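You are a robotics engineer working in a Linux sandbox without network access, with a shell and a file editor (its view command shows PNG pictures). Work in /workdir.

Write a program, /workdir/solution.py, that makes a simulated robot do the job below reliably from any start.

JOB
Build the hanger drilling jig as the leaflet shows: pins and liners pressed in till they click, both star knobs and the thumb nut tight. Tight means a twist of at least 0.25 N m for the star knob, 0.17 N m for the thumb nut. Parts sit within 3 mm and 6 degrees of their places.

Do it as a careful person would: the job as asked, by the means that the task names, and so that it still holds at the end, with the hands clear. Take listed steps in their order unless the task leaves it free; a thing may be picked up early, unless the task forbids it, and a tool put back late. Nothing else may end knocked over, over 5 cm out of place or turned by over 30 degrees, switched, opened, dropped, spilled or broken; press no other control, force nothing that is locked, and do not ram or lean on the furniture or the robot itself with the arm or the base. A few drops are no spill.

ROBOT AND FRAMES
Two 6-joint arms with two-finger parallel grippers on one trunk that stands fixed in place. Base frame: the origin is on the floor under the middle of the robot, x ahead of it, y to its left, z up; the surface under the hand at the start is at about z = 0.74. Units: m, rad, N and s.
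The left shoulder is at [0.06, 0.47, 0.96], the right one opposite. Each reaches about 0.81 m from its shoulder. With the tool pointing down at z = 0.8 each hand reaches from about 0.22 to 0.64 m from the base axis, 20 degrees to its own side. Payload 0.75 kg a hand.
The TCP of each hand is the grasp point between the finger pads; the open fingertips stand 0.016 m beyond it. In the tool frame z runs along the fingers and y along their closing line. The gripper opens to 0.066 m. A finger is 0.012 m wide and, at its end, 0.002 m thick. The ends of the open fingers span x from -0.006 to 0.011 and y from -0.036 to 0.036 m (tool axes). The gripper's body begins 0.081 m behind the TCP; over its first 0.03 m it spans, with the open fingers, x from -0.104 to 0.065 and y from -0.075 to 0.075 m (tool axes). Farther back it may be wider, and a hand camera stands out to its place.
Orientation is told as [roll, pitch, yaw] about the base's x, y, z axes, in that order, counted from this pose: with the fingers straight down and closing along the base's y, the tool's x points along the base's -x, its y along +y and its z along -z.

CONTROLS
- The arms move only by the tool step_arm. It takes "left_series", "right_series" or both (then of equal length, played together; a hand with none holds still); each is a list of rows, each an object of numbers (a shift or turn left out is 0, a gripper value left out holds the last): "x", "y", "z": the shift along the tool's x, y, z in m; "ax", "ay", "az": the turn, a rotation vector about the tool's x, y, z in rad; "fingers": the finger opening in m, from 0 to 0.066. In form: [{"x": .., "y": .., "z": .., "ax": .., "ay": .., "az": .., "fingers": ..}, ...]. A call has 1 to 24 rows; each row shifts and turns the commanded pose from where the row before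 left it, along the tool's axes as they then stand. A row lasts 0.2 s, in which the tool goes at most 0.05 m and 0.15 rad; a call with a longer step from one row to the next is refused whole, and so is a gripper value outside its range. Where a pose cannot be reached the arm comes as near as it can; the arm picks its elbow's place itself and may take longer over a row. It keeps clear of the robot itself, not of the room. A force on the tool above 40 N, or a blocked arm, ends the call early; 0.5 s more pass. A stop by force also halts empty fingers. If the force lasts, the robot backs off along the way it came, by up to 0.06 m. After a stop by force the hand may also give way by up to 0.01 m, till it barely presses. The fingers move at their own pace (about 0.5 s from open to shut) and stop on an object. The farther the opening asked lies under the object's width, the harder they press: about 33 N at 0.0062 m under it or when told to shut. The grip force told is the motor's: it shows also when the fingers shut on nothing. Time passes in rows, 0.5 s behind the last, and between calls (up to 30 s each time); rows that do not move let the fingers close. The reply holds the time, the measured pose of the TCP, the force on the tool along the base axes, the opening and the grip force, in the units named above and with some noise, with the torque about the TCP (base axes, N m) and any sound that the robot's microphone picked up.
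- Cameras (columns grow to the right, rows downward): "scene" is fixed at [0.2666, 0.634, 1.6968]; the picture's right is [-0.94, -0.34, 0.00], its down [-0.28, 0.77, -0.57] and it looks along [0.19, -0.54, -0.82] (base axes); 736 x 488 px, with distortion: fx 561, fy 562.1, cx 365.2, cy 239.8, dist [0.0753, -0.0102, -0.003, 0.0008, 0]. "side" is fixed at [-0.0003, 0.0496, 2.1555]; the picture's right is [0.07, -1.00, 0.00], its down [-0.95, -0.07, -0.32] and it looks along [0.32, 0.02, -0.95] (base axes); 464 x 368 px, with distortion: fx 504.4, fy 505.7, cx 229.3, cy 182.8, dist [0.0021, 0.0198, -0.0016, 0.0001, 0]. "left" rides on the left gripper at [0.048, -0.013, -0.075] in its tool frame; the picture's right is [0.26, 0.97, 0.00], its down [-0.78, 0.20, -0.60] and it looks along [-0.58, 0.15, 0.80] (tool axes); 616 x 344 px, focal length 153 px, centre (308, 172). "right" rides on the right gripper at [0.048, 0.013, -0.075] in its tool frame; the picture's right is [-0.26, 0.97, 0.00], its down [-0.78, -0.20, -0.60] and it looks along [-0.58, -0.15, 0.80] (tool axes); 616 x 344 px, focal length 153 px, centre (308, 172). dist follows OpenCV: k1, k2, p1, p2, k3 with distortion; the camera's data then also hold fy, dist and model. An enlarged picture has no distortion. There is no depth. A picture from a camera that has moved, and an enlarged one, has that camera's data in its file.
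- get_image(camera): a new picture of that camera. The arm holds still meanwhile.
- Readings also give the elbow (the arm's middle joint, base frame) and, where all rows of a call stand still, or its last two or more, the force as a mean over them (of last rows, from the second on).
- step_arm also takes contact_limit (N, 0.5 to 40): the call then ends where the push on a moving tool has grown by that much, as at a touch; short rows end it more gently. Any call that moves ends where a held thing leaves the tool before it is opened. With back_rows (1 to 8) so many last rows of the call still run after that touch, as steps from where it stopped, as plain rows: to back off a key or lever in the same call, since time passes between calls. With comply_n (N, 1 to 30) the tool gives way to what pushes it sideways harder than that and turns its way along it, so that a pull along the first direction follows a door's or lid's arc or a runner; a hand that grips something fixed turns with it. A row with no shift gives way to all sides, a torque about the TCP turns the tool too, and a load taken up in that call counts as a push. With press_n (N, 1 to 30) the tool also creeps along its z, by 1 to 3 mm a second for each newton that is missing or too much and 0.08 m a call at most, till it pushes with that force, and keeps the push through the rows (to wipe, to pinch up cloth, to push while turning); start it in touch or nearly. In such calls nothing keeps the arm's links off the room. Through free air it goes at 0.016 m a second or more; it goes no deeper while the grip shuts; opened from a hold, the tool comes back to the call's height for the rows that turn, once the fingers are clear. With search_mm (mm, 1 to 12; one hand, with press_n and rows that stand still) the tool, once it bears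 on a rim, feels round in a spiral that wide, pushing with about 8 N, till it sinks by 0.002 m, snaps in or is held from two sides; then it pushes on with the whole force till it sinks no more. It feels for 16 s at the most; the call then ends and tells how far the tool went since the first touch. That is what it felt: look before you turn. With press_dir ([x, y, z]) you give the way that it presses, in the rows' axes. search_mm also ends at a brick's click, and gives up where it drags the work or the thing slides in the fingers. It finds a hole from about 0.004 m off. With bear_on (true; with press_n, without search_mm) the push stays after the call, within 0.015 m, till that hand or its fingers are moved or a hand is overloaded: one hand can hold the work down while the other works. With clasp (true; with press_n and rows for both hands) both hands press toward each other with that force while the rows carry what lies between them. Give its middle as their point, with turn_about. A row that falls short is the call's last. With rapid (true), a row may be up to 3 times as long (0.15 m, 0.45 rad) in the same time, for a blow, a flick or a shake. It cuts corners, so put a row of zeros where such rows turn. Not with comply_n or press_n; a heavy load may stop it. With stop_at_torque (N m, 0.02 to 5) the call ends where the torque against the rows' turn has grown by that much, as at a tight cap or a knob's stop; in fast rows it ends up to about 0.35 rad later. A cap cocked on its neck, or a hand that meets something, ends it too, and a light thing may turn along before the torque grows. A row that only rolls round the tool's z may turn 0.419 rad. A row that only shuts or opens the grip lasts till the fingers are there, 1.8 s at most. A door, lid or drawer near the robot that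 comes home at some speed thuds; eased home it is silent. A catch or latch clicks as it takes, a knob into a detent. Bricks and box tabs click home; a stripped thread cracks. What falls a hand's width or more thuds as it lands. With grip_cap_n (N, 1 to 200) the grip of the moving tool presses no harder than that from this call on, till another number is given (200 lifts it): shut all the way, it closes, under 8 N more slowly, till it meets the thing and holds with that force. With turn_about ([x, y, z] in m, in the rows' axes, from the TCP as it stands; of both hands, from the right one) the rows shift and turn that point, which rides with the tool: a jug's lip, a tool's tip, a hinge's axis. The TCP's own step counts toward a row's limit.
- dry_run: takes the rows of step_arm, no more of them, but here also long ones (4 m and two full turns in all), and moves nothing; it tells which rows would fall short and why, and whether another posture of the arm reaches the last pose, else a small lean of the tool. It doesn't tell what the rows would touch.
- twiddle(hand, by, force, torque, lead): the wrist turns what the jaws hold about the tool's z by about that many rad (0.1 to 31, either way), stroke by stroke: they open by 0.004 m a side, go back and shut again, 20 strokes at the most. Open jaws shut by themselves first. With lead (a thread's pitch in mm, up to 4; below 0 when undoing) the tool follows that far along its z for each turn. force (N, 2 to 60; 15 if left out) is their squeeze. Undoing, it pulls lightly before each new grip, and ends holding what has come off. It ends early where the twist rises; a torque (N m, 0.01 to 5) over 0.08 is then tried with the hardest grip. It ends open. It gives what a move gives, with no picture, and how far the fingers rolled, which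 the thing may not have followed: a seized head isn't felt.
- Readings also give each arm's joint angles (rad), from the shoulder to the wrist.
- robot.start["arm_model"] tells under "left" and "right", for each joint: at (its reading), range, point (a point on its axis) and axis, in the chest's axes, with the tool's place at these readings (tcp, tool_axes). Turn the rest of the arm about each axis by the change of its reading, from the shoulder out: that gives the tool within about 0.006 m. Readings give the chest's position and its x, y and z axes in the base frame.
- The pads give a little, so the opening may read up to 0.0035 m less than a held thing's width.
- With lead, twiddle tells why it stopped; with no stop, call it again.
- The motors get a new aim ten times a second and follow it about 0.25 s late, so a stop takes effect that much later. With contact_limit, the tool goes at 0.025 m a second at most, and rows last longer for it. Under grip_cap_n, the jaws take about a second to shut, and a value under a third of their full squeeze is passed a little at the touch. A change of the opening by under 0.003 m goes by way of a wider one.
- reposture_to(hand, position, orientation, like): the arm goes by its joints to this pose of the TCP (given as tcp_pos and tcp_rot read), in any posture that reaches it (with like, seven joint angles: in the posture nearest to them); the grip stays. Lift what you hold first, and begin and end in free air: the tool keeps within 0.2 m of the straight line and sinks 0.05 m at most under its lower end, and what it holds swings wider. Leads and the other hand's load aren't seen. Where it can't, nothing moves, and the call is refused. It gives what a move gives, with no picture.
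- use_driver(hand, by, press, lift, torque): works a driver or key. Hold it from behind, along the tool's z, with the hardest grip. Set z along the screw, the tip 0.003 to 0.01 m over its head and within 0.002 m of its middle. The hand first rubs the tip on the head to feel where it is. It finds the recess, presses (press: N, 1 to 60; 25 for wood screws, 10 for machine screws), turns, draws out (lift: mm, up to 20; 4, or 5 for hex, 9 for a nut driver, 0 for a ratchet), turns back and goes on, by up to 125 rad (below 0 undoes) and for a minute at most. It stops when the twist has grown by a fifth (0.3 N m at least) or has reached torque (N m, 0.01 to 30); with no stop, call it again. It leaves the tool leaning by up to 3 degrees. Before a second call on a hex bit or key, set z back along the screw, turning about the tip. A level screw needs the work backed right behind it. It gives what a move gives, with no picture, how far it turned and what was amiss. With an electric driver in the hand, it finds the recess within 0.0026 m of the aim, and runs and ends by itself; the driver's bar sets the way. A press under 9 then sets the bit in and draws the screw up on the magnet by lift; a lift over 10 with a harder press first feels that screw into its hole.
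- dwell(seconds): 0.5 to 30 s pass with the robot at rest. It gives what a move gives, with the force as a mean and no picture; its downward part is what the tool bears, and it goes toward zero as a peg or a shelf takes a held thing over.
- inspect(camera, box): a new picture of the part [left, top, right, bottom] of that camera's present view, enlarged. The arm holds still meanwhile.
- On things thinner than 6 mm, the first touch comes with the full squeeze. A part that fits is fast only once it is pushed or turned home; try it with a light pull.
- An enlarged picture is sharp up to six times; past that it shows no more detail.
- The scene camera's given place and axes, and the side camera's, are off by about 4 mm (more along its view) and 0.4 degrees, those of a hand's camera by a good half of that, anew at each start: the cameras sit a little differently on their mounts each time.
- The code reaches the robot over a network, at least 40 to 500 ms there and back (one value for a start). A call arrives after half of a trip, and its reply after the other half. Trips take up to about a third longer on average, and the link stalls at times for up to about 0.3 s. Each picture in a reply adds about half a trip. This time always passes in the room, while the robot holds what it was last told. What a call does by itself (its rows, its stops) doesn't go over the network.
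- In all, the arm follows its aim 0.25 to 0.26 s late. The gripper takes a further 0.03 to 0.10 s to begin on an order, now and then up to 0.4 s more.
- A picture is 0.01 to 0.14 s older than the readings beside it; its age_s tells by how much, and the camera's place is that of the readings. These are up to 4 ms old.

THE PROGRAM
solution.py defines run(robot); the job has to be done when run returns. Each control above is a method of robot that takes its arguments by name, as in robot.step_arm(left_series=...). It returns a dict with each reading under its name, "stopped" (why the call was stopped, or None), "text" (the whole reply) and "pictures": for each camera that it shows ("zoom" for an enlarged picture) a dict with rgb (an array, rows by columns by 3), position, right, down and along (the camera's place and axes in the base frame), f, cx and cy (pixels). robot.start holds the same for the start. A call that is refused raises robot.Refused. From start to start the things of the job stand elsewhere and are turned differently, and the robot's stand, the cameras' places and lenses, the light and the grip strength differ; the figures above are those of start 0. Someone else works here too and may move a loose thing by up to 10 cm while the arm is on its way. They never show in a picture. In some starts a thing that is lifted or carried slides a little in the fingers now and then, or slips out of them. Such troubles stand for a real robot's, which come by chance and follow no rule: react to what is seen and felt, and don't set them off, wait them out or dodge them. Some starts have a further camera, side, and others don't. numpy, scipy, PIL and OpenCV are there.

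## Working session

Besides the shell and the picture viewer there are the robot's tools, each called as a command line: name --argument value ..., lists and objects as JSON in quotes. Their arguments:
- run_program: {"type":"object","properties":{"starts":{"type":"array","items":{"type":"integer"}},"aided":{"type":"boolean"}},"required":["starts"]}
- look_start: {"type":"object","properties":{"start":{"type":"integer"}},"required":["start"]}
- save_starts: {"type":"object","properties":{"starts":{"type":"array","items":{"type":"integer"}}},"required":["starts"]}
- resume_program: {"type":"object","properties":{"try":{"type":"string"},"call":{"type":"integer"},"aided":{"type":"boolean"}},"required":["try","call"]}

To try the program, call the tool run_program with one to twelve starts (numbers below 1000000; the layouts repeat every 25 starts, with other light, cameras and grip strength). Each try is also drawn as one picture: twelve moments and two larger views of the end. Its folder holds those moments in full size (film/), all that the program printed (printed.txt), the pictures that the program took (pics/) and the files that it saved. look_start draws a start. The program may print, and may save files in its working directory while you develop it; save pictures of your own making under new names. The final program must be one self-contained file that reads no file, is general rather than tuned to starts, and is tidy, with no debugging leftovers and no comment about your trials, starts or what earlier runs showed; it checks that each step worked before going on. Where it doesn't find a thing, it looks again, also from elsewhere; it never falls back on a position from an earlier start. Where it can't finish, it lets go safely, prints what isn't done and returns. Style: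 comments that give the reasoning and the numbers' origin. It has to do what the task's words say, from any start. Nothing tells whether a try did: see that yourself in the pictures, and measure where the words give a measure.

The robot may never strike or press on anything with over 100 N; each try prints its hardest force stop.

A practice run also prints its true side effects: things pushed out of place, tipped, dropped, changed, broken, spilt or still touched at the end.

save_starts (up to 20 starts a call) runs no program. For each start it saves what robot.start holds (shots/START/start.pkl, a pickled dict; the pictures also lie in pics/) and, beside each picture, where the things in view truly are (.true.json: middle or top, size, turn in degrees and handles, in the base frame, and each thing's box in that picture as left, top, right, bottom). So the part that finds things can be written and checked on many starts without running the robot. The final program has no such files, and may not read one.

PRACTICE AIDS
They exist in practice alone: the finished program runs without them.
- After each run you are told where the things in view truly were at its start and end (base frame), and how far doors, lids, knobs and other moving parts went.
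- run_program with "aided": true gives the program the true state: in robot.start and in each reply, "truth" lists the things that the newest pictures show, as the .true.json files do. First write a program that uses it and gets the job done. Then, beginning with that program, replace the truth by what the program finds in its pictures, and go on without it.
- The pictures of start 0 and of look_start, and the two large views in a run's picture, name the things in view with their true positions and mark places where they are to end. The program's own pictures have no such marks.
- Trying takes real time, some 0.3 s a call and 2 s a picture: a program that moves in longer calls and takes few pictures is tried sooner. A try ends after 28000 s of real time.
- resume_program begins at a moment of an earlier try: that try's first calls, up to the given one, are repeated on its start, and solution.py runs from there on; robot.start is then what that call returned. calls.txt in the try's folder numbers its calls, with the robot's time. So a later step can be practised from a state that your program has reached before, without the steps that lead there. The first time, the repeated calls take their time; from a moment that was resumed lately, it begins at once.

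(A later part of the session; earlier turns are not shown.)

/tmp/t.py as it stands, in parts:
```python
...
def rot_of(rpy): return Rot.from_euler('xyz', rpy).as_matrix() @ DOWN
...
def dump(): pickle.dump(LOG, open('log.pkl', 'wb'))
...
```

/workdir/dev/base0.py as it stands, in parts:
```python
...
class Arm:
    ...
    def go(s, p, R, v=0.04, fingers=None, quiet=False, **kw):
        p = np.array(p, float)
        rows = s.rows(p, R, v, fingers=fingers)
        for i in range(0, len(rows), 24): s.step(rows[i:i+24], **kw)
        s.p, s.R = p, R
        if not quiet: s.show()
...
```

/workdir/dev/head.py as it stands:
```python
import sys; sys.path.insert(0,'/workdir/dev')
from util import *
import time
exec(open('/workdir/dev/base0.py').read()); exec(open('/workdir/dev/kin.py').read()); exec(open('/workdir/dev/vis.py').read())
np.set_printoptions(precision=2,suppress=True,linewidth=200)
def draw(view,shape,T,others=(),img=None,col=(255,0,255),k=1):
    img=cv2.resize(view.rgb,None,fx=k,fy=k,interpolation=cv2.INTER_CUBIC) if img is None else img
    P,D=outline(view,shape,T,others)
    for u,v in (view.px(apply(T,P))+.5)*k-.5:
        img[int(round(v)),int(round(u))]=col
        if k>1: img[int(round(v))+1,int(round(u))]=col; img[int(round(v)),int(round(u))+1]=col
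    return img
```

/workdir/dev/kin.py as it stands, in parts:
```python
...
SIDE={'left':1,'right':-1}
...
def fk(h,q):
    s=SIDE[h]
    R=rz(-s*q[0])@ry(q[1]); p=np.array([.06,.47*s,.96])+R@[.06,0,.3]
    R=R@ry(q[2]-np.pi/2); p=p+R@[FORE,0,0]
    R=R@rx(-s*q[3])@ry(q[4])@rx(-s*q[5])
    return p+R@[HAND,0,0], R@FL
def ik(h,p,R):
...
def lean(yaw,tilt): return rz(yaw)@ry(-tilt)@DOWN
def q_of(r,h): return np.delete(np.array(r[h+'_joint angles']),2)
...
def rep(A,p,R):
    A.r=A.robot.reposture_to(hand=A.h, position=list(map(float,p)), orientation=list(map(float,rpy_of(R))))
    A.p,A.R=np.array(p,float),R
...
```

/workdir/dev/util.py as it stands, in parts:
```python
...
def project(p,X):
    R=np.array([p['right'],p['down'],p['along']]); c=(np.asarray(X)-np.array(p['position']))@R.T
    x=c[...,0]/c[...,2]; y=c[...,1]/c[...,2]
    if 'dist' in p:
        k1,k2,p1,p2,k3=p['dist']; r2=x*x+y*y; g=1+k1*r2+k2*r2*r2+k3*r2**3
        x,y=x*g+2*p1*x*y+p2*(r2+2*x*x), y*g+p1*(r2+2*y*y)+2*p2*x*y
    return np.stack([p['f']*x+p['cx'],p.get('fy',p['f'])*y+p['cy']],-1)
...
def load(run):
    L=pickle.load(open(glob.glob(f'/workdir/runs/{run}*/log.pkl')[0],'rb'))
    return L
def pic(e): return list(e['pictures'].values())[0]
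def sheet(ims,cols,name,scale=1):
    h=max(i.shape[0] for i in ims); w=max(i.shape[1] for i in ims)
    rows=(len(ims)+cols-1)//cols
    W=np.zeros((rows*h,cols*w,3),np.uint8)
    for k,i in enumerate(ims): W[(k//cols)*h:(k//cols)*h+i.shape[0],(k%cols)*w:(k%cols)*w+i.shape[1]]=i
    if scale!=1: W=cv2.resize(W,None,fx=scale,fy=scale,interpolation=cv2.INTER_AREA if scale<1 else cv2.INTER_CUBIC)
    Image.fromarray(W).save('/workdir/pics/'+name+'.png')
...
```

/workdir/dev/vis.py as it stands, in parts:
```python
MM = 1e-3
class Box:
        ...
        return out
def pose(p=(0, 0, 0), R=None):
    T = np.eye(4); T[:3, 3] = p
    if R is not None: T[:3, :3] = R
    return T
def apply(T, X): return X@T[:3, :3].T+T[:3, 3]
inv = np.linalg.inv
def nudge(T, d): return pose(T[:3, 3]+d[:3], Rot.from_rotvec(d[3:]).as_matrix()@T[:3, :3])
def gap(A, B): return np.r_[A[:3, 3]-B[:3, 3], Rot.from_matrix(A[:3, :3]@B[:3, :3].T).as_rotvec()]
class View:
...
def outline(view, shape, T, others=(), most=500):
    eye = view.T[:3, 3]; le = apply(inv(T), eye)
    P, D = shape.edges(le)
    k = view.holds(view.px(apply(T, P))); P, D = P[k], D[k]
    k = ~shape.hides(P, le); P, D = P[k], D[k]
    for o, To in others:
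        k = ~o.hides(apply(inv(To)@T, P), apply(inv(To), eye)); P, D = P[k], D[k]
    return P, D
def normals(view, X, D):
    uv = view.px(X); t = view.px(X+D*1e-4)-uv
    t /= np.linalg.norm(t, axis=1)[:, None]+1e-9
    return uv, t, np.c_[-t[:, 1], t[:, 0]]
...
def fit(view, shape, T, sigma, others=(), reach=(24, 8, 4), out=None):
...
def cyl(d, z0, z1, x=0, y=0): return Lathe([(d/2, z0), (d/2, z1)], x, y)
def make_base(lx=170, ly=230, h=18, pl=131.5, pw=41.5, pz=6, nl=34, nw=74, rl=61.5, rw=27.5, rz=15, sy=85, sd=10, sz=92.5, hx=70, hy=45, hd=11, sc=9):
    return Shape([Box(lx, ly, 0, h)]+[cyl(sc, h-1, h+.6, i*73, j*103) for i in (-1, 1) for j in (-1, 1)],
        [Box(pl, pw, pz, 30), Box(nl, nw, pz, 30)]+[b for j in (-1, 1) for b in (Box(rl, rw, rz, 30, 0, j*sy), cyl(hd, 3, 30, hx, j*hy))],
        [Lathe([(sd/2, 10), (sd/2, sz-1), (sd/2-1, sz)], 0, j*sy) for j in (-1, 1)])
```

```bash
cd /workdir; cat > /tmp/a.py <<'EOF'
exec(open('/workdir/dev/head.py').read())
L=load('010'); ims=[]
for e in L[1:]:
    if e['tag'] not in 'xy': continue
    p=pic(e); T=pose(e['right_tcp_pos'],rot_of(e['right_tcp_rot']))
    res=0.0004
    a=np.arange(-0.13,0.11,res); z=np.arange(-0.22,0.04,res)
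    A,Z=np.meshgrid(a,z)
    X=np.stack([A,0*A,Z] if e['tag']=='y' else [0*A,A,Z],-1)
    uv=project(p,apply(T,X)).astype(np.float32)
    o=cv2.remap(p['rgb'],uv[...,0],uv[...,1],cv2.INTER_LINEAR); o=(255*(o/255.)**0.5).astype(np.uint8)
    for k in np.arange(-0.12,0.11,0.02):
        o[::4,int((k+.13)/res)]=(255,0,0) if abs(k)>1e-6 else (0,0,255)
    for k in np.arange(-0.22,0.04,0.02):
        o[int((k+.22)/res+.01),::4]=(255,0,0) if abs(k)>1e-6 else (0,0,255)
    ims.append(o)
sheet(ims,2,'close')
EOF
python3 /tmp/a.py
```

```text
(no output)
```

View /workdir/pics/close.png

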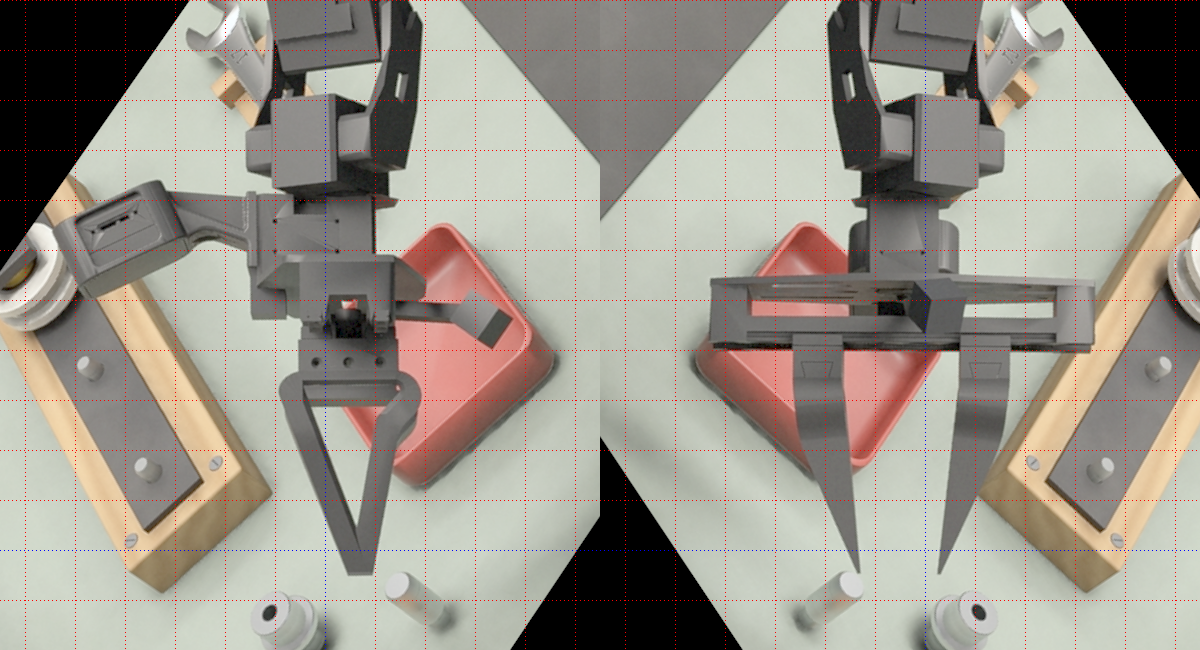

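```bash
cd /workdir; python3 - <<'EOF'
s=open('dev/vis.py').read()
s=s.replace("""[Box(pl, pw, pz, 30), Box(nl, nw, pz, 30)]+[b for j in (-1, 1) for b in (Box(rl, rw, rz, 30, 0, j*sy), cyl(hd, 3, 30, hx, j*hy))]""","""[Box(pl, pw, pz, h), Box(nl, nw, pz, h)]+[b for j in (-1, 1) for b in (Box(rl, rw, rz, h, 0, j*sy), cyl(hd, 3, h, hx, j*hy))]""")
s=s.replace("""def pose(p=(0""","""from scipy.spatial import ConvexHull
class Hull:
    def __init__(s, pts): s.planes = ConvexHull(np.array(pts)*MM).equations
    def hides(s, P, eye):
        a = P@s.planes[:, :3].T+s.planes[:, 3]; b = s.planes[:, :3]@eye+s.planes[:, 3]
        t = a/(a-b+1e-12)
        return np.where(b < a, t, 0).max(1).clip(0) < np.where(b > a, t, 1).min(1).clip(None, 1)
def fingers(width):
    out = []
    for s in (-1, 1):
        w = width/2/MM
        ring = lambda x0, x1, y0, y1, z: [(x, s*(w+y), z) for x in (x0, x1) for y in (y0, y1)]
        out += [Hull(ring(-2.5, 12.5, -1.5, 4.5, 17)+ring(-22, 23, 3, 28, -38)), Hull(ring(-22, 23, 3, 28, -38)+ring(-29, 31, 4, 30, -52)+ring(-29, 31, 4, 30, -70))]
    return out
def pose(p=(0""",1)
s+='''
def shift_search(view, shape, T, others, reach, k=3):
    """Best image shifts of the outline, by oriented edge maps."""
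    P, D = outline(view, shape, T, others)
    if len(P) < 12: return [T]
    X = apply(T, P); uv, t, n = normals(view, X, D@T[:3, :3].T)
    q = 4
    maps = view.edge_maps(q)
    r = int(reach/q); maps = np.pad(maps, ((0, 0), (r, r), (r, r)))
    b = np.round(np.arctan2(n[:, 1], n[:, 0])/np.pi*8).astype(int) % 8
    score = np.zeros((2*r+1, 2*r+1), np.float32)
    for (u, v), j in set(zip(map(tuple, (uv/q).astype(int)), b)): score += maps[j, v:v+2*r+1, u:u+2*r+1]
    out = []
    z = ((X-view.T[:3, 3])@view.T[:3, 2]).mean()
    for _ in range(k):
        v, u = np.unravel_index(score.argmax(), score.shape)
        out.append(nudge(T, np.r_[view.T[:3, :2]@[u-r, v-r]*q*z/view.f, 0, 0, 0]))
        score[max(v-3, 0):v+4, max(u-3, 0):u+4] = 0
    return out
def edge_maps(s, q):
    if not hasattr(s, 'maps'):
        gx, gy = (cv2.Sobel(s.img, -1, *o, scale=1/8) for o in ((1, 0), (0, 1)))
        w = np.float32([[1, 1, 1], [3.46*.707, -3.46*.707*1, 0], [3.46*.408, 3.46*.408, -3.46*.816]])/3*np.float32([[1], [1.73], [1.73]])
        gx, gy = gx@w.T, gy@w.T
        xx, yy, xy = (gx*gx).sum(-1), (gy*gy).sum(-1), (gx*gy).sum(-1)
        m = np.hypot(xx-yy, 2*xy); a = np.arctan2(2*xy, xx-yy)
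        m = m/(m+0.03**2); H, W = m.shape; out = []
        for j in range(8):
            e = m*np.maximum(np.cos(a-j*np.pi/4), 0)**2
            e = cv2.dilate(cv2.blur(e, (2, 2)), np.ones((q, q), np.uint8))
            e = cv2.resize(e, (W//q+1, H//q+1), interpolation=cv2.INTER_AREA)
            out.append(cv2.GaussianBlur(e, (0, 0), 0.8))
        s.maps = np.array(out)
    return s.maps
View.edge_maps = edge_maps
def locate(view, shape, T, sigma, others=(), reach=60):
    return max((fit(view, shape, T1, sigma, others, (24, 10, 4)) for T1 in shift_search(view, shape, T, others, reach)), key=lambda r: r[1])
def hand_of(e, h):
    return pose(e[h+'_tcp_pos'], rot_of(e[h+'_tcp_rot']))
def finger_list(e, h): return [(f, hand_of(e, h)) for f in fingers(e[h+'_width'])]
'''
open('dev/vis.py','w').write(s)
EOF
cat > /tmp/a.py <<'EOF'
exec(open('/workdir/dev/head.py').read())
B=make_base(); allr={}
for run in('009_start2','009_start8'):
    L=load(run); D={e['tag']:pic(e) for e in L}
    pl=[t for t in L[0]['truth'] if t['name']=='guide plate'][0]['centre']
    Ts=[]
    for k in('scene_base','side_base'):
        T,sc,H=locate(View(D[k]),B,pose([.52,pl[1]-.2,.74]),[.01]*3+[.02]*3,reach=100); Ts.append(T)
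        print(k,T[:3,3]*1e3,np.degrees(Rot.from_matrix(T[:3,:3]).as_rotvec()),sc)
    T0=pose([*np.mean([T[:2,3] for T in Ts],0),.74]); ims=[]; res=[]
    for e in L:
        h=e['tag']
        if h not in SIDE: continue
        v=View(pic(e)); o=finger_list(e,h)
        T,sc,H=locate(v,B,T0,[.02]*3+[.05]*3,o,50)
        Th=hand_of(e,h); Tt=T0@inv(T)@Th; g=gap(Tt,Th); q=ik(h,Th[:3,3],Th[:3,:3]); qt=ik(h,Tt[:3,3],Tt[:3,:3])
        print(h[0],'%.2f'%sc,'q',q,'dp',np.round(g[:3]*1e3,1),'dr',np.round(np.degrees(g[3:]),1),'dq',np.round((qt-q)*1e3).astype(int) if qt is not None else None)
        ims.append(draw(v,B,T,o)); res.append(dict(h=h,q=q,Th=Th,T=T,sc=sc,H=H,cmd=e['cmd'],T0=T0))
    allr[run]=res
    sheet(ims[:6]+ims[22:28],3,'close',0.8)
pickle.dump(allr,open('/tmp/fits.pkl','wb'))
EOF
python3 /tmp/a.py | awk 'NR<=30 || (NR>46 && NR<60)'
```

```text
scene_base [525.11  62.71 746.22] [-0.32 -0.05 -0.08] 0.782766565638582
side_base [522.93  69.99 742.94] [-0.38  0.05  0.11] 0.8475216613876848
l 0.77 q [ 1.08  0.23  1.94 -0.76  0.58  1.23] dp [ 9.8 10.2 -1.9] dr [-0.4  2.1  5.3] dq [-29   9 -22  54  39  14]
l 0.79 q [ 0.89  0.92  0.69 -0.2   1.31  0.68] dp [ 4.3  4.4 -1. ] dr [-0.3  2.8  3.7] dq [ -20   54 -109   35   89   30]
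l 0.76 q [ 1.26  0.73  0.99 -0.67  1.42  1.56] dp [ 6.9  7.6 -2. ] dr [-0.5  1.7  4.4] dq [-25  20 -42  34  48  23]
l 0.75 q [ 0.66  0.55  1.12  0.14  1.11 -0.35] dp [3.7 2.9 0.3] dr [-0.8  3.9  3.1] dq [-21  34 -64  36  71  46]
l 0.76 q [ 0.61  0.08  1.81  0.33  0.78 -0.61] dp [3.5 2.  0.1] dr [-1.4  4.3  2.9] dq [-26  22 -33  42  54  35]
l 0.78 q [ 0.67  0.32  1.7   0.11  0.6  -0.2 ] dp [ 3.7  4.  -1.8] dr [-1.2  3.8  3.8] dq [-22  17 -31  40  50  38]
l 0.76 q [ 0.39  0.07  1.81  0.47  0.94 -0.98] dp [ 3.1 -0.2  2.5] dr [-2.   4.   2.7] dq [-21  25 -38  37  54  45]
l 0.77 q [ 0.96  0.52  1.2  -0.35  1.13  0.87] dp [ 5.3  5.6 -2.1] dr [-0.5  2.9  4.2] dq [-24  27 -51  41  59  27]
l 0.79 q [ 0.97  0.82  0.8  -0.24  1.34  0.88] dp [ 5.   5.2 -0.3] dr [-0.1  2.8  3.9] dq [-23  41 -86  37  79  27]
l 0.78 q [ 1.11  0.7   0.92 -0.45  1.37  1.19] dp [ 6.2  5.8 -2. ] dr [-0.2  2.4  4.1] dq [-24  33 -65  37  63  22]
l 0.76 q [ 0.95  0.52  1.12 -0.22  1.26  0.68] dp [ 4.6  4.8 -0.9] dr [-0.1  3.   3.8] dq [-24  28 -55  38  62  30]
l 0.77 q [ 0.57  0.21  1.66  0.21  0.82 -0.43] dp [ 2.8  2.2 -0.5] dr [-1.5  3.9  3.2] dq [-22  21 -34  40  51  39]
l 0.74 q [ 0.75  0.71  1.04  0.04  1.13 -0.15] dp [4.1 3.6 0.9] dr [-0.4  3.6  3.6] dq [-21  35 -71  37  77  42]
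l 0.80 q [ 1.05  0.84  0.81 -0.45  1.42  1.36] dp [ 5.9  5.1 -1.2] dr [-0.2  2.2  4.2] dq [-23  48 -97  36  80  17]
l 0.77 q [ 0.6   0.55  1.13  0.24  1.2  -0.71] dp [3.7 2.6 1.8] dr [-0.7  4.   3. ] dq [-21  35 -67  36  73  49]
l 0.74 q [ 1.38  0.69  0.94 -0.68  1.51  1.54] dp [ 7.7  7.2 -3.2] dr [-0.2  1.6  4.3] dq [-25  21 -38  30  46  25]
l 0.64 q [ 1.06  1.01  0.62 -0.59  1.33  1.28] dp [ 4.5  6.1 -4.6] dr [-0.5  1.7  3.8] dq [-16  45 -83  28  65  17]
l 0.77 q [ 0.89  0.37  1.49 -0.2   0.82  0.4 ] dp [ 5.4  6.1 -2.7] dr [-0.6  3.5  4.1] dq [-25  18 -34  46  50  27]
l 0.76 q [ 0.91 -0.04  2.   -0.28  0.67  0.5 ] dp [ 5.1  5.4 -1.1] dr [-0.3  3.5  4.5] dq [-27  18 -36  50  58  22]
l 0.77 q [ 0.8   0.67  0.76 -0.07  1.52  0.32] dp [3.5 2.4 0.4] dr [-0.2  3.1  3.2] dq [ -19   59 -114   33   93   39]
l 0.80 q [ 1.    0.7   1.06 -0.32  1.09  0.83] dp [ 5.7  6.5 -1.8] dr [-0.3  2.9  4.2] dq [-24  24 -50  42  59  27]
l 0.77 q [ 0.89  0.67  0.85 -0.15  1.48  0.64] dp [4.7 3.7 0.4] dr [-0.   3.   3.5] dq [-23  49 -95  37  84  30]
r 0.74 q [ 0.62  0.36  1.43  0.24  1.03 -0.62] dp [ 4.2 -4.6  4.8] dr [ 4.2  1.4 -3.9] dq [-34 -21  32  76 -36   8]
r 0.80 q [ 0.91 -0.01  2.17 -0.4   0.4   0.57] dp [ 1.8 -8.1  3. ] dr [ 3.8  2.7 -4.5] dq [-33 -25  20  88 -18   3]
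r 0.76 q [ 0.65  0.49  1.25  0.23  1.09 -0.63] dp [ 5.2 -4.3  6.1] dr [ 4.   1.7 -3.7] dq [-33 -17  23  72 -27  14]
r 0.78 q [ 1.27  0.55  1.25 -0.63  1.23  1.45] dp [-1.  -6.  -5.5] dr [ 3.1  3.7 -2.9] dq [-25 -24  35  70 -32  32]
r 0.81 q [ 0.88  0.86  0.79 -0.08  1.26  0.29] dp [ 1.6 -4.4  1.2] dr [ 4.1  2.3 -3. ] dq [-29 -41  76  72 -62  20]
r 0.78 q [ 0.68  0.75  1.02  0.21  1.06 -0.56] dp [ 6.  -5.2  6.2] dr [ 3.9  1.8 -3.8] dq [-32 -21  32  72 -32  14]
scene_base [520.7   26.51 744.58] [ 0.21 -0.16  0.05] 0.8306636938679249
side_base [521.98  16.44 739.4 ] [-0.55 -0.42 -0.12] 0.7671533665938213
l 0.78 q [ 1.13  0.35  1.76 -0.71  0.66  1.19] dp [ -5.6 -15.7   2.8] dr [-0.1 -3.4 -3.5] dq [ 34  15  -9 -91 -19  40]
l 0.78 q [ 0.73  0.66  0.9   0.11  1.19 -0.26] dp [ 0.8 -6.7 -2.9] dr [ 1.8 -4.1 -0.3] dq [ 33  -2  18 -83 -49  25]
l 0.78 q [ 0.71  0.17  1.69  0.25  0.78 -0.47] dp [-0.5 -6.5 -2.5] dr [ 1.8 -4.  -1.4] dq [ 37   1  11 -87 -50  33]
l 0.78 q [ 0.75  0.41  1.55  0.04  0.64 -0.08] dp [-1.8 -9.4 -0.8] dr [ 1.4 -4.1 -2. ] dq [ 35   4  10 -97 -48  44]
l 0.80 q [ 0.5   0.13  1.73  0.41  0.9  -0.84] dp [ 0.2 -3.5 -4.5] dr [ 2.6 -3.4 -1.1] dq [ 35  -3  14 -76 -49  23]
l 0.80 q [ 1.01  0.69  0.91 -0.35  1.27  0.87] dp [ 0.  -9.8  2. ] dr [ 0.9 -4.8 -1.1] dq [ 33   9   3 -89 -32  33]
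l 0.79 q [ 1.01  0.69  0.83 -0.22  1.39  0.7 ] dp [ 1.  -8.9  0.1] dr [ 1.  -4.8 -0.6] dq [ 34  10   0 -87 -33  30]
l 0.80 q [ 0.66  0.3   1.54  0.16  0.84 -0.31] dp [-0.2 -6.9 -2. ] dr [ 1.9 -4.  -1.4] dq [ 36   0  14 -88 -50  34]
l 0.77 q [ 0.81  0.89  0.7   0.02  1.29 -0.08] dp [ 0.6 -7.1 -3.3] dr [ 1.7 -4.6 -0.4] dq [ 34  -4  25 -88 -54  31]
l 0.78 q [ 0.67  0.67  0.93  0.21  1.27 -0.61] dp [ 1.1 -6.  -4.8] dr [ 2.2 -4.  -0.3] dq [ 33  -2  17 -81 -49  24]
l 0.80 q [ 0.94  0.5   1.29 -0.23  0.9   0.45] dp [ -1.4 -10.5   1.1] dr [ 0.8 -4.4 -1.8] dq [ 34   7   5 -94 -38  39]
```

View /workdir/pics/close.png

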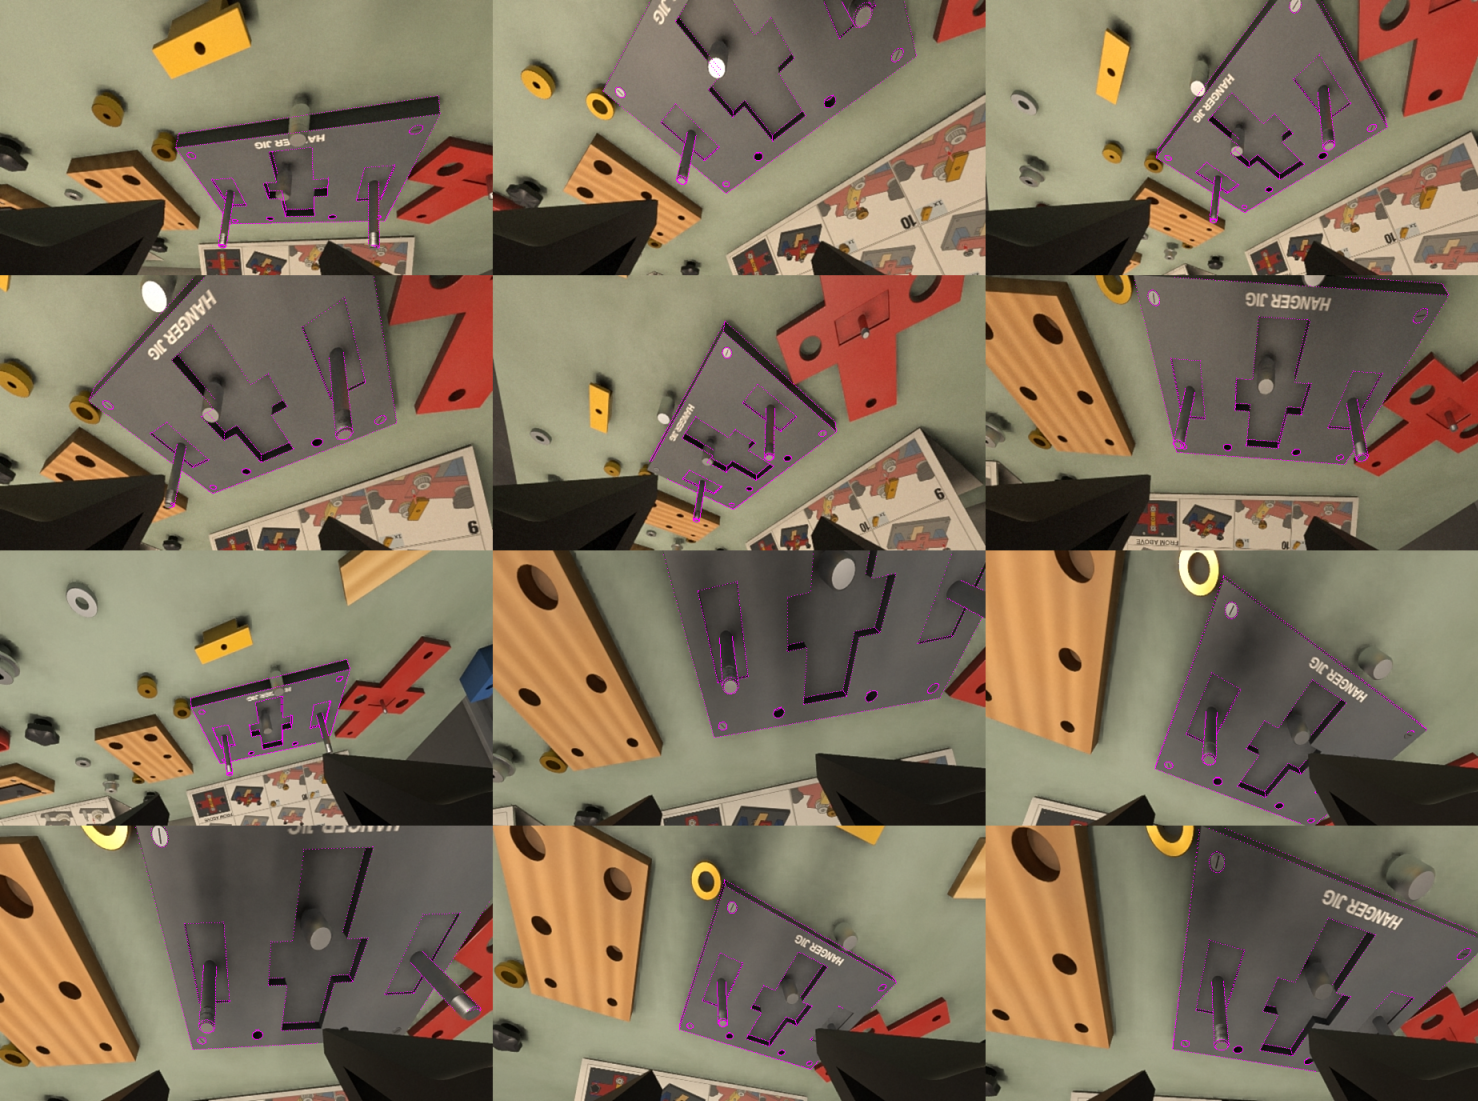

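```bash
cd /workdir; cat > /tmp/b.py <<'EOF'
exec(open('/workdir/dev/head.py').read())
from scipy.optimize import least_squares
allr=pickle.load(open('/tmp/fits.pkl','rb'))
def grav(h,q):
    # lever arms of the links' weights about each joint
    out=[]
    for j in range(6):
        d=np.zeros(6); d[j]=1e-5
        def V(q):
            p,R=fk(h,q); w=p-HAND*R[:,2]; e=.96+.3*np.cos(q[1])-.06*np.sin(q[1])
            return 0.9*(w+0.1*R[:,2])[2]+0.5*(w[2]+e)/2+0.5*e
        out.append(-(V(q+d)-V(q))/1e-5*9.8)
    return np.array(out)
for run,res in allr.items():
  for h in SIDE:
    E=[r for r in res if r['h']==h and r['sc']>0.68]
    for r in E: r['g']=grav(h,r['q']); r['e']=r['q']-ik(h,*r['cmd'])
    for name,use in(('offs+xy+mount',[0,1,2]),('+sag',[0,1,2,3]),('+sag+stand',[0,1,2,3,4]),('+sag+gain',[0,1,2,3,5]),('+sag+stand+err',[0,1,2,3,4,6]),('all',[0,1,2,3,4,5,6])):
        def f(x,full=False):
            x=x.reshape(7,6)*np.isin(np.arange(7),use)[:,None]; out=[]
            for r in E:
                Tt=pose(*fk(h,r['q']+x[0]+x[3]*r['g']+x[5]*(r['q']-[.8,.5,1.2,0,1,0])+x[6]*r['e']*10))@nudge(np.eye(4),x[2])
                Tb=nudge(r['T0'],x[4]*[0,0,1,1,1,1]+x[1]*[1,1,0,0,0,0])
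                out.append(gap(Tb@inv(r['T'])@r['Th'],Tt))
            out=np.array(out)
            if full: return out
            return np.r_[(out/[.0005,.0005,.0005,.002,.002,.002]).ravel(),(x/np.array([[.06]*6,[.01]*6,[.003]*3+[.005]*3,[.02]*6,[.005]*3+[.01]*3,[.02]*6,[.05]*6])).ravel()]
        o=least_squares(f,np.zeros(42),x_scale=.01,max_nfev=6)
        R=f(o.x,True)
        print(run,h,name,len(E),'rms mm',R[:,:3].std(0)*1e3,'deg',np.degrees(R[:,3:].std(0)))
        if name in('+sag+stand',): print((o.x.reshape(7,6)*1e3)[use].round(1))
EOF
python3 /tmp/b.py
```

```text
009_start2 left offs+xy+mount 21 rms mm [0.28 0.31 0.45] deg [0.08 0.09 0.05]
009_start2 left +sag 21 rms mm [0.27 0.31 0.45] deg [0.08 0.09 0.05]
009_start2 left +sag+stand 21 rms mm [0.27 0.31 0.44] deg [0.08 0.09 0.05]
[[-12.7   3.    6.9  35.3  36.   49.5]
 [-10.1   2.5  -0.   -0.    0.    0. ]
 [ -0.1  -0.9  -2.7  -0.4  -2.7  -0.3]
 [ -0.   -0.   -1.    1.3   1.3   0. ]
 [  0.   -0.   -2.2   1.7   1.1   2.6]]
009_start2 left +sag+gain 21 rms mm [0.27 0.27 0.4 ] deg [0.09 0.08 0.05]
009_start2 left +sag+stand+err 21 rms mm [0.26 0.32 0.43] deg [0.08 0.09 0.05]
009_start2 left all 21 rms mm [0.27 0.28 0.38] deg [0.09 0.09 0.04]
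009_start2 right offs+xy+mount 22 rms mm [0.38 0.45 0.56] deg [0.12 0.11 0.04]
009_start2 right +sag 22 rms mm [0.38 0.42 0.59] deg [0.12 0.1  0.04]
009_start2 right +sag+stand 22 rms mm [0.33 0.39 0.55] deg [0.11 0.09 0.04]
[[-25.3   4.5  21.7  69.2 -25.4  24. ]
 [  3.    5.4   0.   -0.   -0.   -0. ]
 [  0.4  -0.3   1.6   2.2  -0.4   0.2]
 [  0.    0.2  -7.3   8.1  11.3  -0. ]
 [  0.   -0.   -5.7  -4.3   0.1  -0.2]]
009_start2 right +sag+gain 22 rms mm [0.34 0.39 0.61] deg [0.1  0.09 0.05]
009_start2 right +sag+stand+err 22 rms mm [0.32 0.38 0.51] deg [0.12 0.09 0.04]
009_start2 right all 22 rms mm [0.3  0.35 0.53] deg [0.1  0.09 0.04]
009_start8 left offs+xy+mount 22 rms mm [0.36 0.38 0.54] deg [0.1  0.07 0.06]
009_start8 left +sag 22 rms mm [0.35 0.38 0.5 ] deg [0.1  0.07 0.06]
009_start8 left +sag+stand 22 rms mm [0.22 0.32 0.36] deg [0.09 0.07 0.06]
[[ 23.5   6.2  -8.7 -72.9 -28.8  15.7]
 [  2.5   0.8  -0.   -0.   -0.   -0. ]
 [ -1.2  -0.2   1.2  -2.2  -3.3  -0.1]
 [ -0.    0.3   1.3   3.   -1.4  -0. ]
 [  0.    0.   -0.2  -1.2   6.6  -0.8]]
009_start8 left +sag+gain 22 rms mm [0.39 0.36 0.47] deg [0.1  0.07 0.06]
009_start8 left +sag+stand+err 22 rms mm [0.23 0.31 0.36] deg [0.08 0.07 0.05]
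009_start8 left all 22 rms mm [0.25 0.31 0.35] deg [0.08 0.07 0.05]
009_start8 right offs+xy+mount 22 rms mm [0.42 0.37 0.83] deg [0.15 0.13 0.05]
009_start8 right +sag 22 rms mm [0.44 0.36 0.79] deg [0.14 0.13 0.06]
009_start8 right +sag+stand 22 rms mm [0.29 0.44 0.37] deg [0.11 0.09 0.05]
[[  9.7  16.2  -8.3 -18.5 -33.   -6.9]
 [  7.2   3.8   0.    0.    0.   -0. ]
 [ -0.8   2.5   3.6  -1.2  -3.2  -0. ]
 [  0.   -0.3  -1.1   3.6   2.   -0. ]
 [ -0.    0.   -2.    7.5   3.7   1.5]]
009_start8 right +sag+gain 22 rms mm [0.47 0.36 0.71] deg [0.11 0.1  0.07]
009_start8 right +sag+stand+err 22 rms mm [0.3  0.45 0.36] deg [0.1  0.09 0.05]
009_start8 right all 22 rms mm [0.29 0.41 0.38] deg [0.08 0.08 0.06]
```

```bash
cd /workdir; cat dev/base0.py dev/kin.py > solution.py; cat >> solution.py <<'EOF'
def run(robot):
    L = Arm(robot, 'left'); Rr = Arm(robot, 'right')
    rng=np.random.default_rng(2); out=[]
    rep(Rr,[0.2,-0.6,1.05], lean(0,0)); rep(L,[0.2,0.6,1.05], lean(0,0))
    def goq(A,q,tag,v=0.04):
        p,R=fk(A.h,q); A.go(p,R,v=v,quiet=True)
        out.append(dict(h=A.h,tag=tag,qc=q.copy(),qm=ik(A.h,*A.pose()),qr=q_of(A.r,A.h),F=A.r[A.h+'_contact_force'],t=A.r['time_s']))
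    for A in (L,Rr):
        s=SIDE[A.h]
        for k in range(7):
            while True:
                p=np.array([rng.uniform(.28,.6),s*rng.uniform(-.05,.4),0.89]); R=lean(np.arctan2(p[1]-.47*s,p[0]-.06)+rng.uniform(-.7,.7),rng.uniform(0,.6))
                q=ik(A.h,p,R)
                if q is not None and q[2]>0.6 and abs(q[3])<1.2 and q[4]>.4: break
            rep(A,p,R); out.append(dict(h=A.h,tag='rep',qc=q.copy(),qm=ik(A.h,*A.pose())))
            if k==0:
                q=q+[.03,-.05,.04,.03,.03,.03]; goq(A,q,'lead')
                for i in range(16): q=q+np.array([1,-1,1,1,1,1])*.002; goq(A,q,'fine')
            else:
                for i in range(6):
                    d=rng.choice([-1,1],6)*rng.uniform(.05,.08,6); d[1]=abs(d[1])*(-1)**(i+1); 
                    goq(A,q+d*[1,.6,1,1,1,1]-[0,.04,0,0,0,0],'big',0.02)
        rep(A,[0.2,0.6*s,1.05], lean(0,0))
    pickle.dump(out,open('log.pkl','wb'))
EOF
```

```text
(no output)
```

run_program --starts '[2]'

```text
start 2: the program ran to its end; ended at 163 s after 124 calls; force stops 0; side effects: none; picture: runs/011_start2/film.png
truly, at the start (base frame, m): backing strip middle [0.324, 0.209, 0.746], turned 70.0 degrees; guide plate middle [0.532, 0.259, 0.758], turned -15.0 degrees; riser block middle [0.297, 0.369, 0.764], turned -29.0 degrees; thick washer middle [0.324, -0.042, 0.744], turned 168.0 degrees; drill bushing middle [0.336, 0.109, 0.758], turned 138.0 degrees; riser block middle [0.32, 0.285, 0.764], turned -82.0 degrees; thick washer middle [0.317, -0.207, 0.744], turned -135.0 degrees; drill bushing middle [0.331, -0.272, 0.758], turned 37.0 degrees; keeper bar middle [0.398, -0.076, 0.751], turned -11.0 degrees; stop pin middle [0.382, 0.136, 0.76], turned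 83.0 degrees; star knob middle [0.514, -0.273, 0.754], turned -38.0 degrees; brass liner middle [0.4, -0.178, 0.75], turned -135.0 degrees; stop pin middle [0.483, -0.071, 0.76], turned 0.0 degrees; star knob middle [0.317, 0.017, 0.754], turned 98.0 degrees; brass liner middle [0.371, 0.005, 0.75], turned -107.0 degrees; thumb nut middle [0.324, -0.131, 0.749], turned 83.0 degrees
truly, at the end (base frame, m): backing strip middle [0.324, 0.209, 0.746], turned 70.0 degrees; guide plate middle [0.532, 0.259, 0.758], turned -15.0 degrees; riser block middle [0.297, 0.369, 0.764], turned -29.0 degrees; thick washer middle [0.324, -0.042, 0.744], turned 168.0 degrees; drill bushing middle [0.336, 0.109, 0.758], turned 138.0 degrees; riser block middle [0.32, 0.285, 0.764], turned -82.0 degrees; thick washer middle [0.317, -0.207, 0.744], turned -135.0 degrees; drill bushing middle [0.331, -0.272, 0.758], turned 37.0 degrees; keeper bar middle [0.398, -0.076, 0.751], turned -11.0 degrees; stop pin middle [0.382, 0.136, 0.76], turned 83.0 degrees; star knob middle [0.514, -0.273, 0.754], turned -38.0 degrees; brass liner middle [0.4, -0.178, 0.75], turned -135.0 degrees; stop pin middle [0.483, -0.071, 0.76], turned 0.0 degrees; star knob middle [0.317, 0.017, 0.754], turned 98.0 degrees; brass liner middle [0.371, 0.005, 0.75], turned -107.0 degrees; thumb nut middle [0.324, -0.131, 0.749], turned 83.0 degrees
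```

```bash
cd /workdir; cat > /tmp/b.py <<'EOF'
exec(open('/workdir/dev/head.py').read())
L=load('011')
for e in L[:18]: print(e['tag'],np.round((e['qm']-e['qc'])*1e3,1), np.round((e['qr']-e['qc'])*1e3,0) if 'qr' in e else '')
def levers(h,q):
    p,R=fk(h,q); w=p-HAND*R[:,2]; S=np.array([.06,.47*SIDE[h]]); u=(w[:2]-S)/np.linalg.norm(w[:2]-S)
    re=.3*np.sin(q[1])+.06*np.cos(q[1]); rw=np.linalg.norm(w[:2]-S); rt=(p[:2]-S)@u
    return re,rw,rt
rows=[]
for a,b in zip(L,L[1:]):
    if b['tag']=='big': rows.append((b['h'],b['qm']-b['qc'],b['qm']-a['qm'],levers(b['h'],b['qm']),b['qm']))
for j in range(6):
  for sg in(-1,1):
    E=[r for r in rows if r[2][j]*sg>0.015]; y=np.array([r[1][j] for r in E])*1e3
    lv=np.array([r[3] for r in E])
    A=np.c_[np.ones(len(E)),lv[:,1]] if j==1 else np.c_[np.ones(len(E)),lv[:,1]-lv[:,0],lv[:,2]-lv[:,1]] if j==2 else np.c_[np.ones(len(E)),lv[:,2]-lv[:,1]]
    c=np.linalg.lstsq(A,y,rcond=None)[0]
    print(j,sg,len(E),'mean %.1f sd %.1f'%(y.mean(),y.std()),'fit',c,'res %.1f'%(y-A@c).std(),'L/R',[round(np.mean([r[1][j] for r in E if r[0]==h])*1e3,1) for h in SIDE])
EOF
python3 /tmp/b.py
```

```text
rep [-0.1  4.3 23.1 -1.3 -2.2  0.8] 
lead [-3.3 33.8 -2.4 -3.1 -4.5 -6.3] [-2. 35. -4. -4. -5. -6.]
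fine [-2.4 35.7 -3.6 -5.9 -0.1 -0.1] [-3. 37. -4. -6. -0. -1.]
fine [-4.7 34.1 -1.3 -1.6 -2.5 -2.7] [-5. 37. -3. -1. -2. -4.]
fine [-6.5 31.5  3.1  0.9 -0.6 -6. ] [-5. 34.  1.  0.  2. -6.]
fine [-5.8 33.6 -0.1 -2.   1.2 -5.1] [-5. 36. -1. -2.  1. -7.]
fine [-3.3 31.7  3.9 -3.9 -2.9 -4.6] [-4. 34.  2. -4. -2. -5.]
fine [-4.  28.3  5.9 -5.  -6.3 -3.6] [-4. 31.  3. -6. -4. -5.]
fine [-3.2 29.6  4.1 -4.8  0.2 -5.5] [-4. 33.  1. -4.  2. -7.]
fine [-4.  32.2  1.1 -5.8  0.3 -4.7] [-4. 35. -1. -6. -0. -6.]
fine [-4.  31.3  2.2 -2.  -2.6 -5.7] [-3. 33.  1. -3. -2. -6.]
fine [-5.5 31.   2.4 -4.  -4.4 -7.2] [-5. 34.  1. -3. -4. -8.]
fine [-4.5 32.8  2.7 -3.4  3.8 -6.1] [-5. 34.  2. -2.  3. -8.]
fine [-5.3 34.2  0.3 -5.4  2.7 -6.8] [ -5.  36.   0.  -4.   3. -10.]
fine [-7.4 34.9  0.6 -0.5 -1.6 -3.3] [-7. 38. -2.  0.  1. -4.]
fine [-8.9 34.5 -0.6 -2.5 -2.  -4.8] [-8. 36. -2. -2. -1. -4.]
fine [-7.8 33.5 -0.1 -4.4 -3.6 -3.6] [-8. 35. -1. -4. -3. -4.]
fine [-7.6 32.7  3.5 -3.3 -5.4 -4.5] [-8. 34.  3. -3. -7. -4.]
0 -1 22 mean 3.5 sd 2.3 fit [ 2.9  10.72] res 2.3 L/R [np.float64(2.8), np.float64(4.2)]
0 1 22 mean -3.4 sd 2.2 fit [ -2.16 -18.36] res 2.1 L/R [np.float64(-3.2), np.float64(-3.6)]
1 -1 36 mean 29.4 sd 7.3 fit [ 1.07 67.29] res 2.6 L/R [np.float64(32.4), np.float64(26.5)]
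1 1 36 mean 5.3 sd 2.9 fit [-0.79 14.19] res 2.6 L/R [np.float64(5.4), np.float64(5.2)]
2 -1 27 mean 20.6 sd 5.6 fit [ 28.02  -5.12 -86.5 ] res 5.0 L/R [np.float64(21.8), np.float64(19.0)]
2 1 17 mean 1.1 sd 4.4 fit [  7.54 -15.76 -51.1 ] res 4.2 L/R [np.float64(1.9), np.float64(0.2)]
3 -1 25 mean 1.5 sd 5.3 fit [  2.7  -19.13] res 5.3 L/R [np.float64(2.0), np.float64(1.0)]
3 1 28 mean -4.4 sd 5.8 fit [-4.81  6.51] res 5.8 L/R [np.float64(-3.1), np.float64(-5.9)]
4 -1 27 mean 4.5 sd 3.9 fit [ 4.49 -0.1 ] res 3.9 L/R [np.float64(3.6), np.float64(5.2)]
4 1 25 mean -1.2 sd 4.7 fit [-3.26 40.2 ] res 4.5 L/R [np.float64(-1.9), np.float64(-0.6)]
5 -1 24 mean 5.6 sd 5.9 fit [ 2.7  49.92] res 5.6 L/R [np.float64(4.4), np.float64(6.5)]
5 1 18 mean -6.4 sd 5.2 fit [-5.96 -8.  ] res 5.2 L/R [np.float64(-4.6), np.float64(-7.8)]
```

```bash
cd /workdir; cat dev/base0.py dev/kin.py > solution.py; cat >> solution.py <<'EOF'
def run(robot):
    np.set_printoptions(precision=1,suppress=True,linewidth=200)
    L = Arm(robot, 'left'); Rr = Arm(robot, 'right')
    rng=np.random.default_rng(2); out=[]
    rep(Rr,[0.2,-0.6,1.05], lean(0,0))
    A=L
    q=ik('left',np.array([.52,.05,.92]),lean(-.7,.5)); rep(A,*fk('left',q))
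    q=q+[.03,-.05,.04,.03,.03,.03]
    for i in range(12):
        q=q+np.array([1,-1,1,1,1,1])*.002; rep(A,*fk('left',q)); print(A.r['time_s'],(ik(A.h,*A.pose())-q)*1e3)
    def band(q):
        rw=.3*np.sin(q[1])+.06*np.cos(q[1])+.3*np.sin(q[1]+q[2])
        return np.array([0,.041*rw,.011,-.001,.001,0]),np.array([.0035,.0265*rw+.001,.010,.003,.003,.006])
    for mode in('rep','step'):
      for k in range(5):
        P=np.array([.52,.05,.93])+rng.uniform(-.02,.02,3); R=lean(-.7+rng.uniform(-.1,.1),.55); qd=ik('left',P,R); s=mode
        for it in range(5):
            qm=ik(A.h,*A.pose()); c,hw=band(qd); d=qd-qm; sg=np.where(abs(d)>[.001,.001,.002,.003,.002,.004],np.sign(d),0)
            aim=np.where(sg==0,qm,qd)-c+sg*hw
            if mode=='rep': rep(A,*fk('left',aim))
            else: A.go(*fk('left',aim),quiet=True)
            s+=' %s'%((A.pose()[0]-P)*1e3)
        print(s,A.r['time_s'])
EOF
```

```text
(no output)
```

run_program --starts '[2]'

```text
start 2: the program ran to its end; ended at 56 s after 64 calls; force stops 0; side effects: none; picture: runs/012_start2/film.png
truly, at the start (base frame, m): backing strip middle [0.324, 0.209, 0.746], turned 70.0 degrees; guide plate middle [0.532, 0.259, 0.758], turned -15.0 degrees; riser block middle [0.297, 0.369, 0.764], turned -29.0 degrees; thick washer middle [0.324, -0.042, 0.744], turned 168.0 degrees; drill bushing middle [0.336, 0.109, 0.758], turned 138.0 degrees; riser block middle [0.32, 0.285, 0.764], turned -82.0 degrees; thick washer middle [0.317, -0.207, 0.744], turned -135.0 degrees; drill bushing middle [0.331, -0.272, 0.758], turned 37.0 degrees; keeper bar middle [0.398, -0.076, 0.751], turned -11.0 degrees; stop pin middle [0.382, 0.136, 0.76], turned 83.0 degrees; star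 knob middle [0.514, -0.273, 0.754], turned -38.0 degrees; brass liner middle [0.4, -0.178, 0.75], turned -135.0 degrees; stop pin middle [0.483, -0.071, 0.76], turned 0.0 degrees; star knob middle [0.317, 0.017, 0.754], turned 98.0 degrees; brass liner middle [0.371, 0.005, 0.75], turned -107.0 degrees; thumb nut middle [0.324, -0.131, 0.749], turned 83.0 degrees
truly, at the end (base frame, m): backing strip middle [0.324, 0.209, 0.746], turned 70.0 degrees; guide plate middle [0.532, 0.259, 0.758], turned -15.0 degrees; riser block middle [0.297, 0.369, 0.764], turned -29.0 degrees; thick washer middle [0.324, -0.042, 0.744], turned 168.0 degrees; drill bushing middle [0.336, 0.109, 0.758], turned 138.0 degrees; riser block middle [0.32, 0.285, 0.764], turned -82.0 degrees; thick washer middle [0.317, -0.207, 0.744], turned -135.0 degrees; drill bushing middle [0.331, -0.272, 0.758], turned 37.0 degrees; keeper bar middle [0.398, -0.076, 0.751], turned -11.0 degrees; stop pin middle [0.382, 0.136, 0.76], turned 83.0 degrees; star knob middle [0.514, -0.273, 0.754], turned -38.0 degrees; brass liner middle [0.4, -0.178, 0.75], turned -135.0 degrees; stop pin middle [0.483, -0.071, 0.76], turned 0.0 degrees; star knob middle [0.317, 0.017, 0.754], turned 98.0 degrees; brass liner middle [0.371, 0.005, 0.75], turned -107.0 degrees; thumb nut middle [0.324, -0.131, 0.749], turned 83.0 degrees
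5.2 [-2.7 39.8 -1.4 -2.2  1.2 -7.1]
6.0 [ -5.2  39.   -0.2   0.9   1.5 -11.8]
6.8 [-6.  37.2  6.7 -2.1 -1.7 -8.3]
7.6 [-4.7 34.6 11.7 -1.2 -5.5 -8.1]
8.4 [-5.5 35.3 11.9 -2.2  3.3 -7.2]
9.2 [-3.9 38.   6.2 -4.   5.1 -5.1]
9.9 [-5.  38.8  7.5 -2.8  1.5 -5.4]
10.8 [-4.6 39.2  4.9 -5.8  1.6 -2.8]
11.5 [-6.  36.5  5.3 -2.2  0.2 -5. ]
12.3 [-4.3 37.3  2.9 -4.7  1.7 -3.2]
13.1 [-2.9 39.6  0.5 -8.4  6.7  1.3]
13.9 [-5.2 37.9  2.2 -4.5  2.  -2. ]
rep [ 0.4  1.4 -1. ] [ 0.2  1.1 -0.6] [0.3 0.9 0.7] [ 0.1 -0.3  0.1] [-0.2  0.4 -0.8] 18.1
rep [ 0.5  2.2 -1.8] [1.6 1.1 1.1] [ 0.4  1.  -1.7] [-0.1  1.3 -1.7] [0.7 0.3 1.1] 22.3
rep [-0.3  0.  -2. ] [ 0.2  0.4 -0.1] [ 0.1 -0.9  0.7] [-0.3  1.2 -2.5] [-0.8 -0.6  0.7] 26.4
rep [ 0.7  0.3 -0.1] [ 0.3  0.3 -0. ] [-0.   1.1 -1.2] [-0.1  0.6 -1.1] [0.3 0.4 0.1] 30.6
rep [ 0.5  2.  -2. ] [1.5 0.7 1.3] [ 0.3  1.2 -0.7] [ 0.4  0.8 -0.5] [1.  0.2 1.3] 34.9
step [-1.7 -1.1 -1.6] [-2.7  0.6 -2.3] [-0.6 -1.7  4. ] [-1.1  0.7 -2.8] [-0.7  0.4 -0. ] 39.2
step [-0.4  1.1 -2.3] [0.4 1.3 0.9] [-0.3 -0.9 -1.5] [-0.1 -0.9 -1.4] [-0.3 -0.8 -1.4] 43.3
step [-0.6 -0.7 -1.8] [ 0.6 -0.1 -2. ] [-1.8  0.  -3.3] [-0.7  0.1 -2.3] [-0.7 -0.4 -1.4] 47.5
step [ 1.9  2.7 -2.9] [ 0.5  1.5 -2.4] [ 0.   0.7 -1.9] [-0.5 -0.1 -1. ] [-0.5 -0.3 -0.7] 51.7
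step [-0.3 -1.   0.6] [-0.5 -1.7  0.9] [-1.  -0.2 -1.2] [-1.1  0.3 -0.7] [-0.1 -1.6  1.7] 55.6
```

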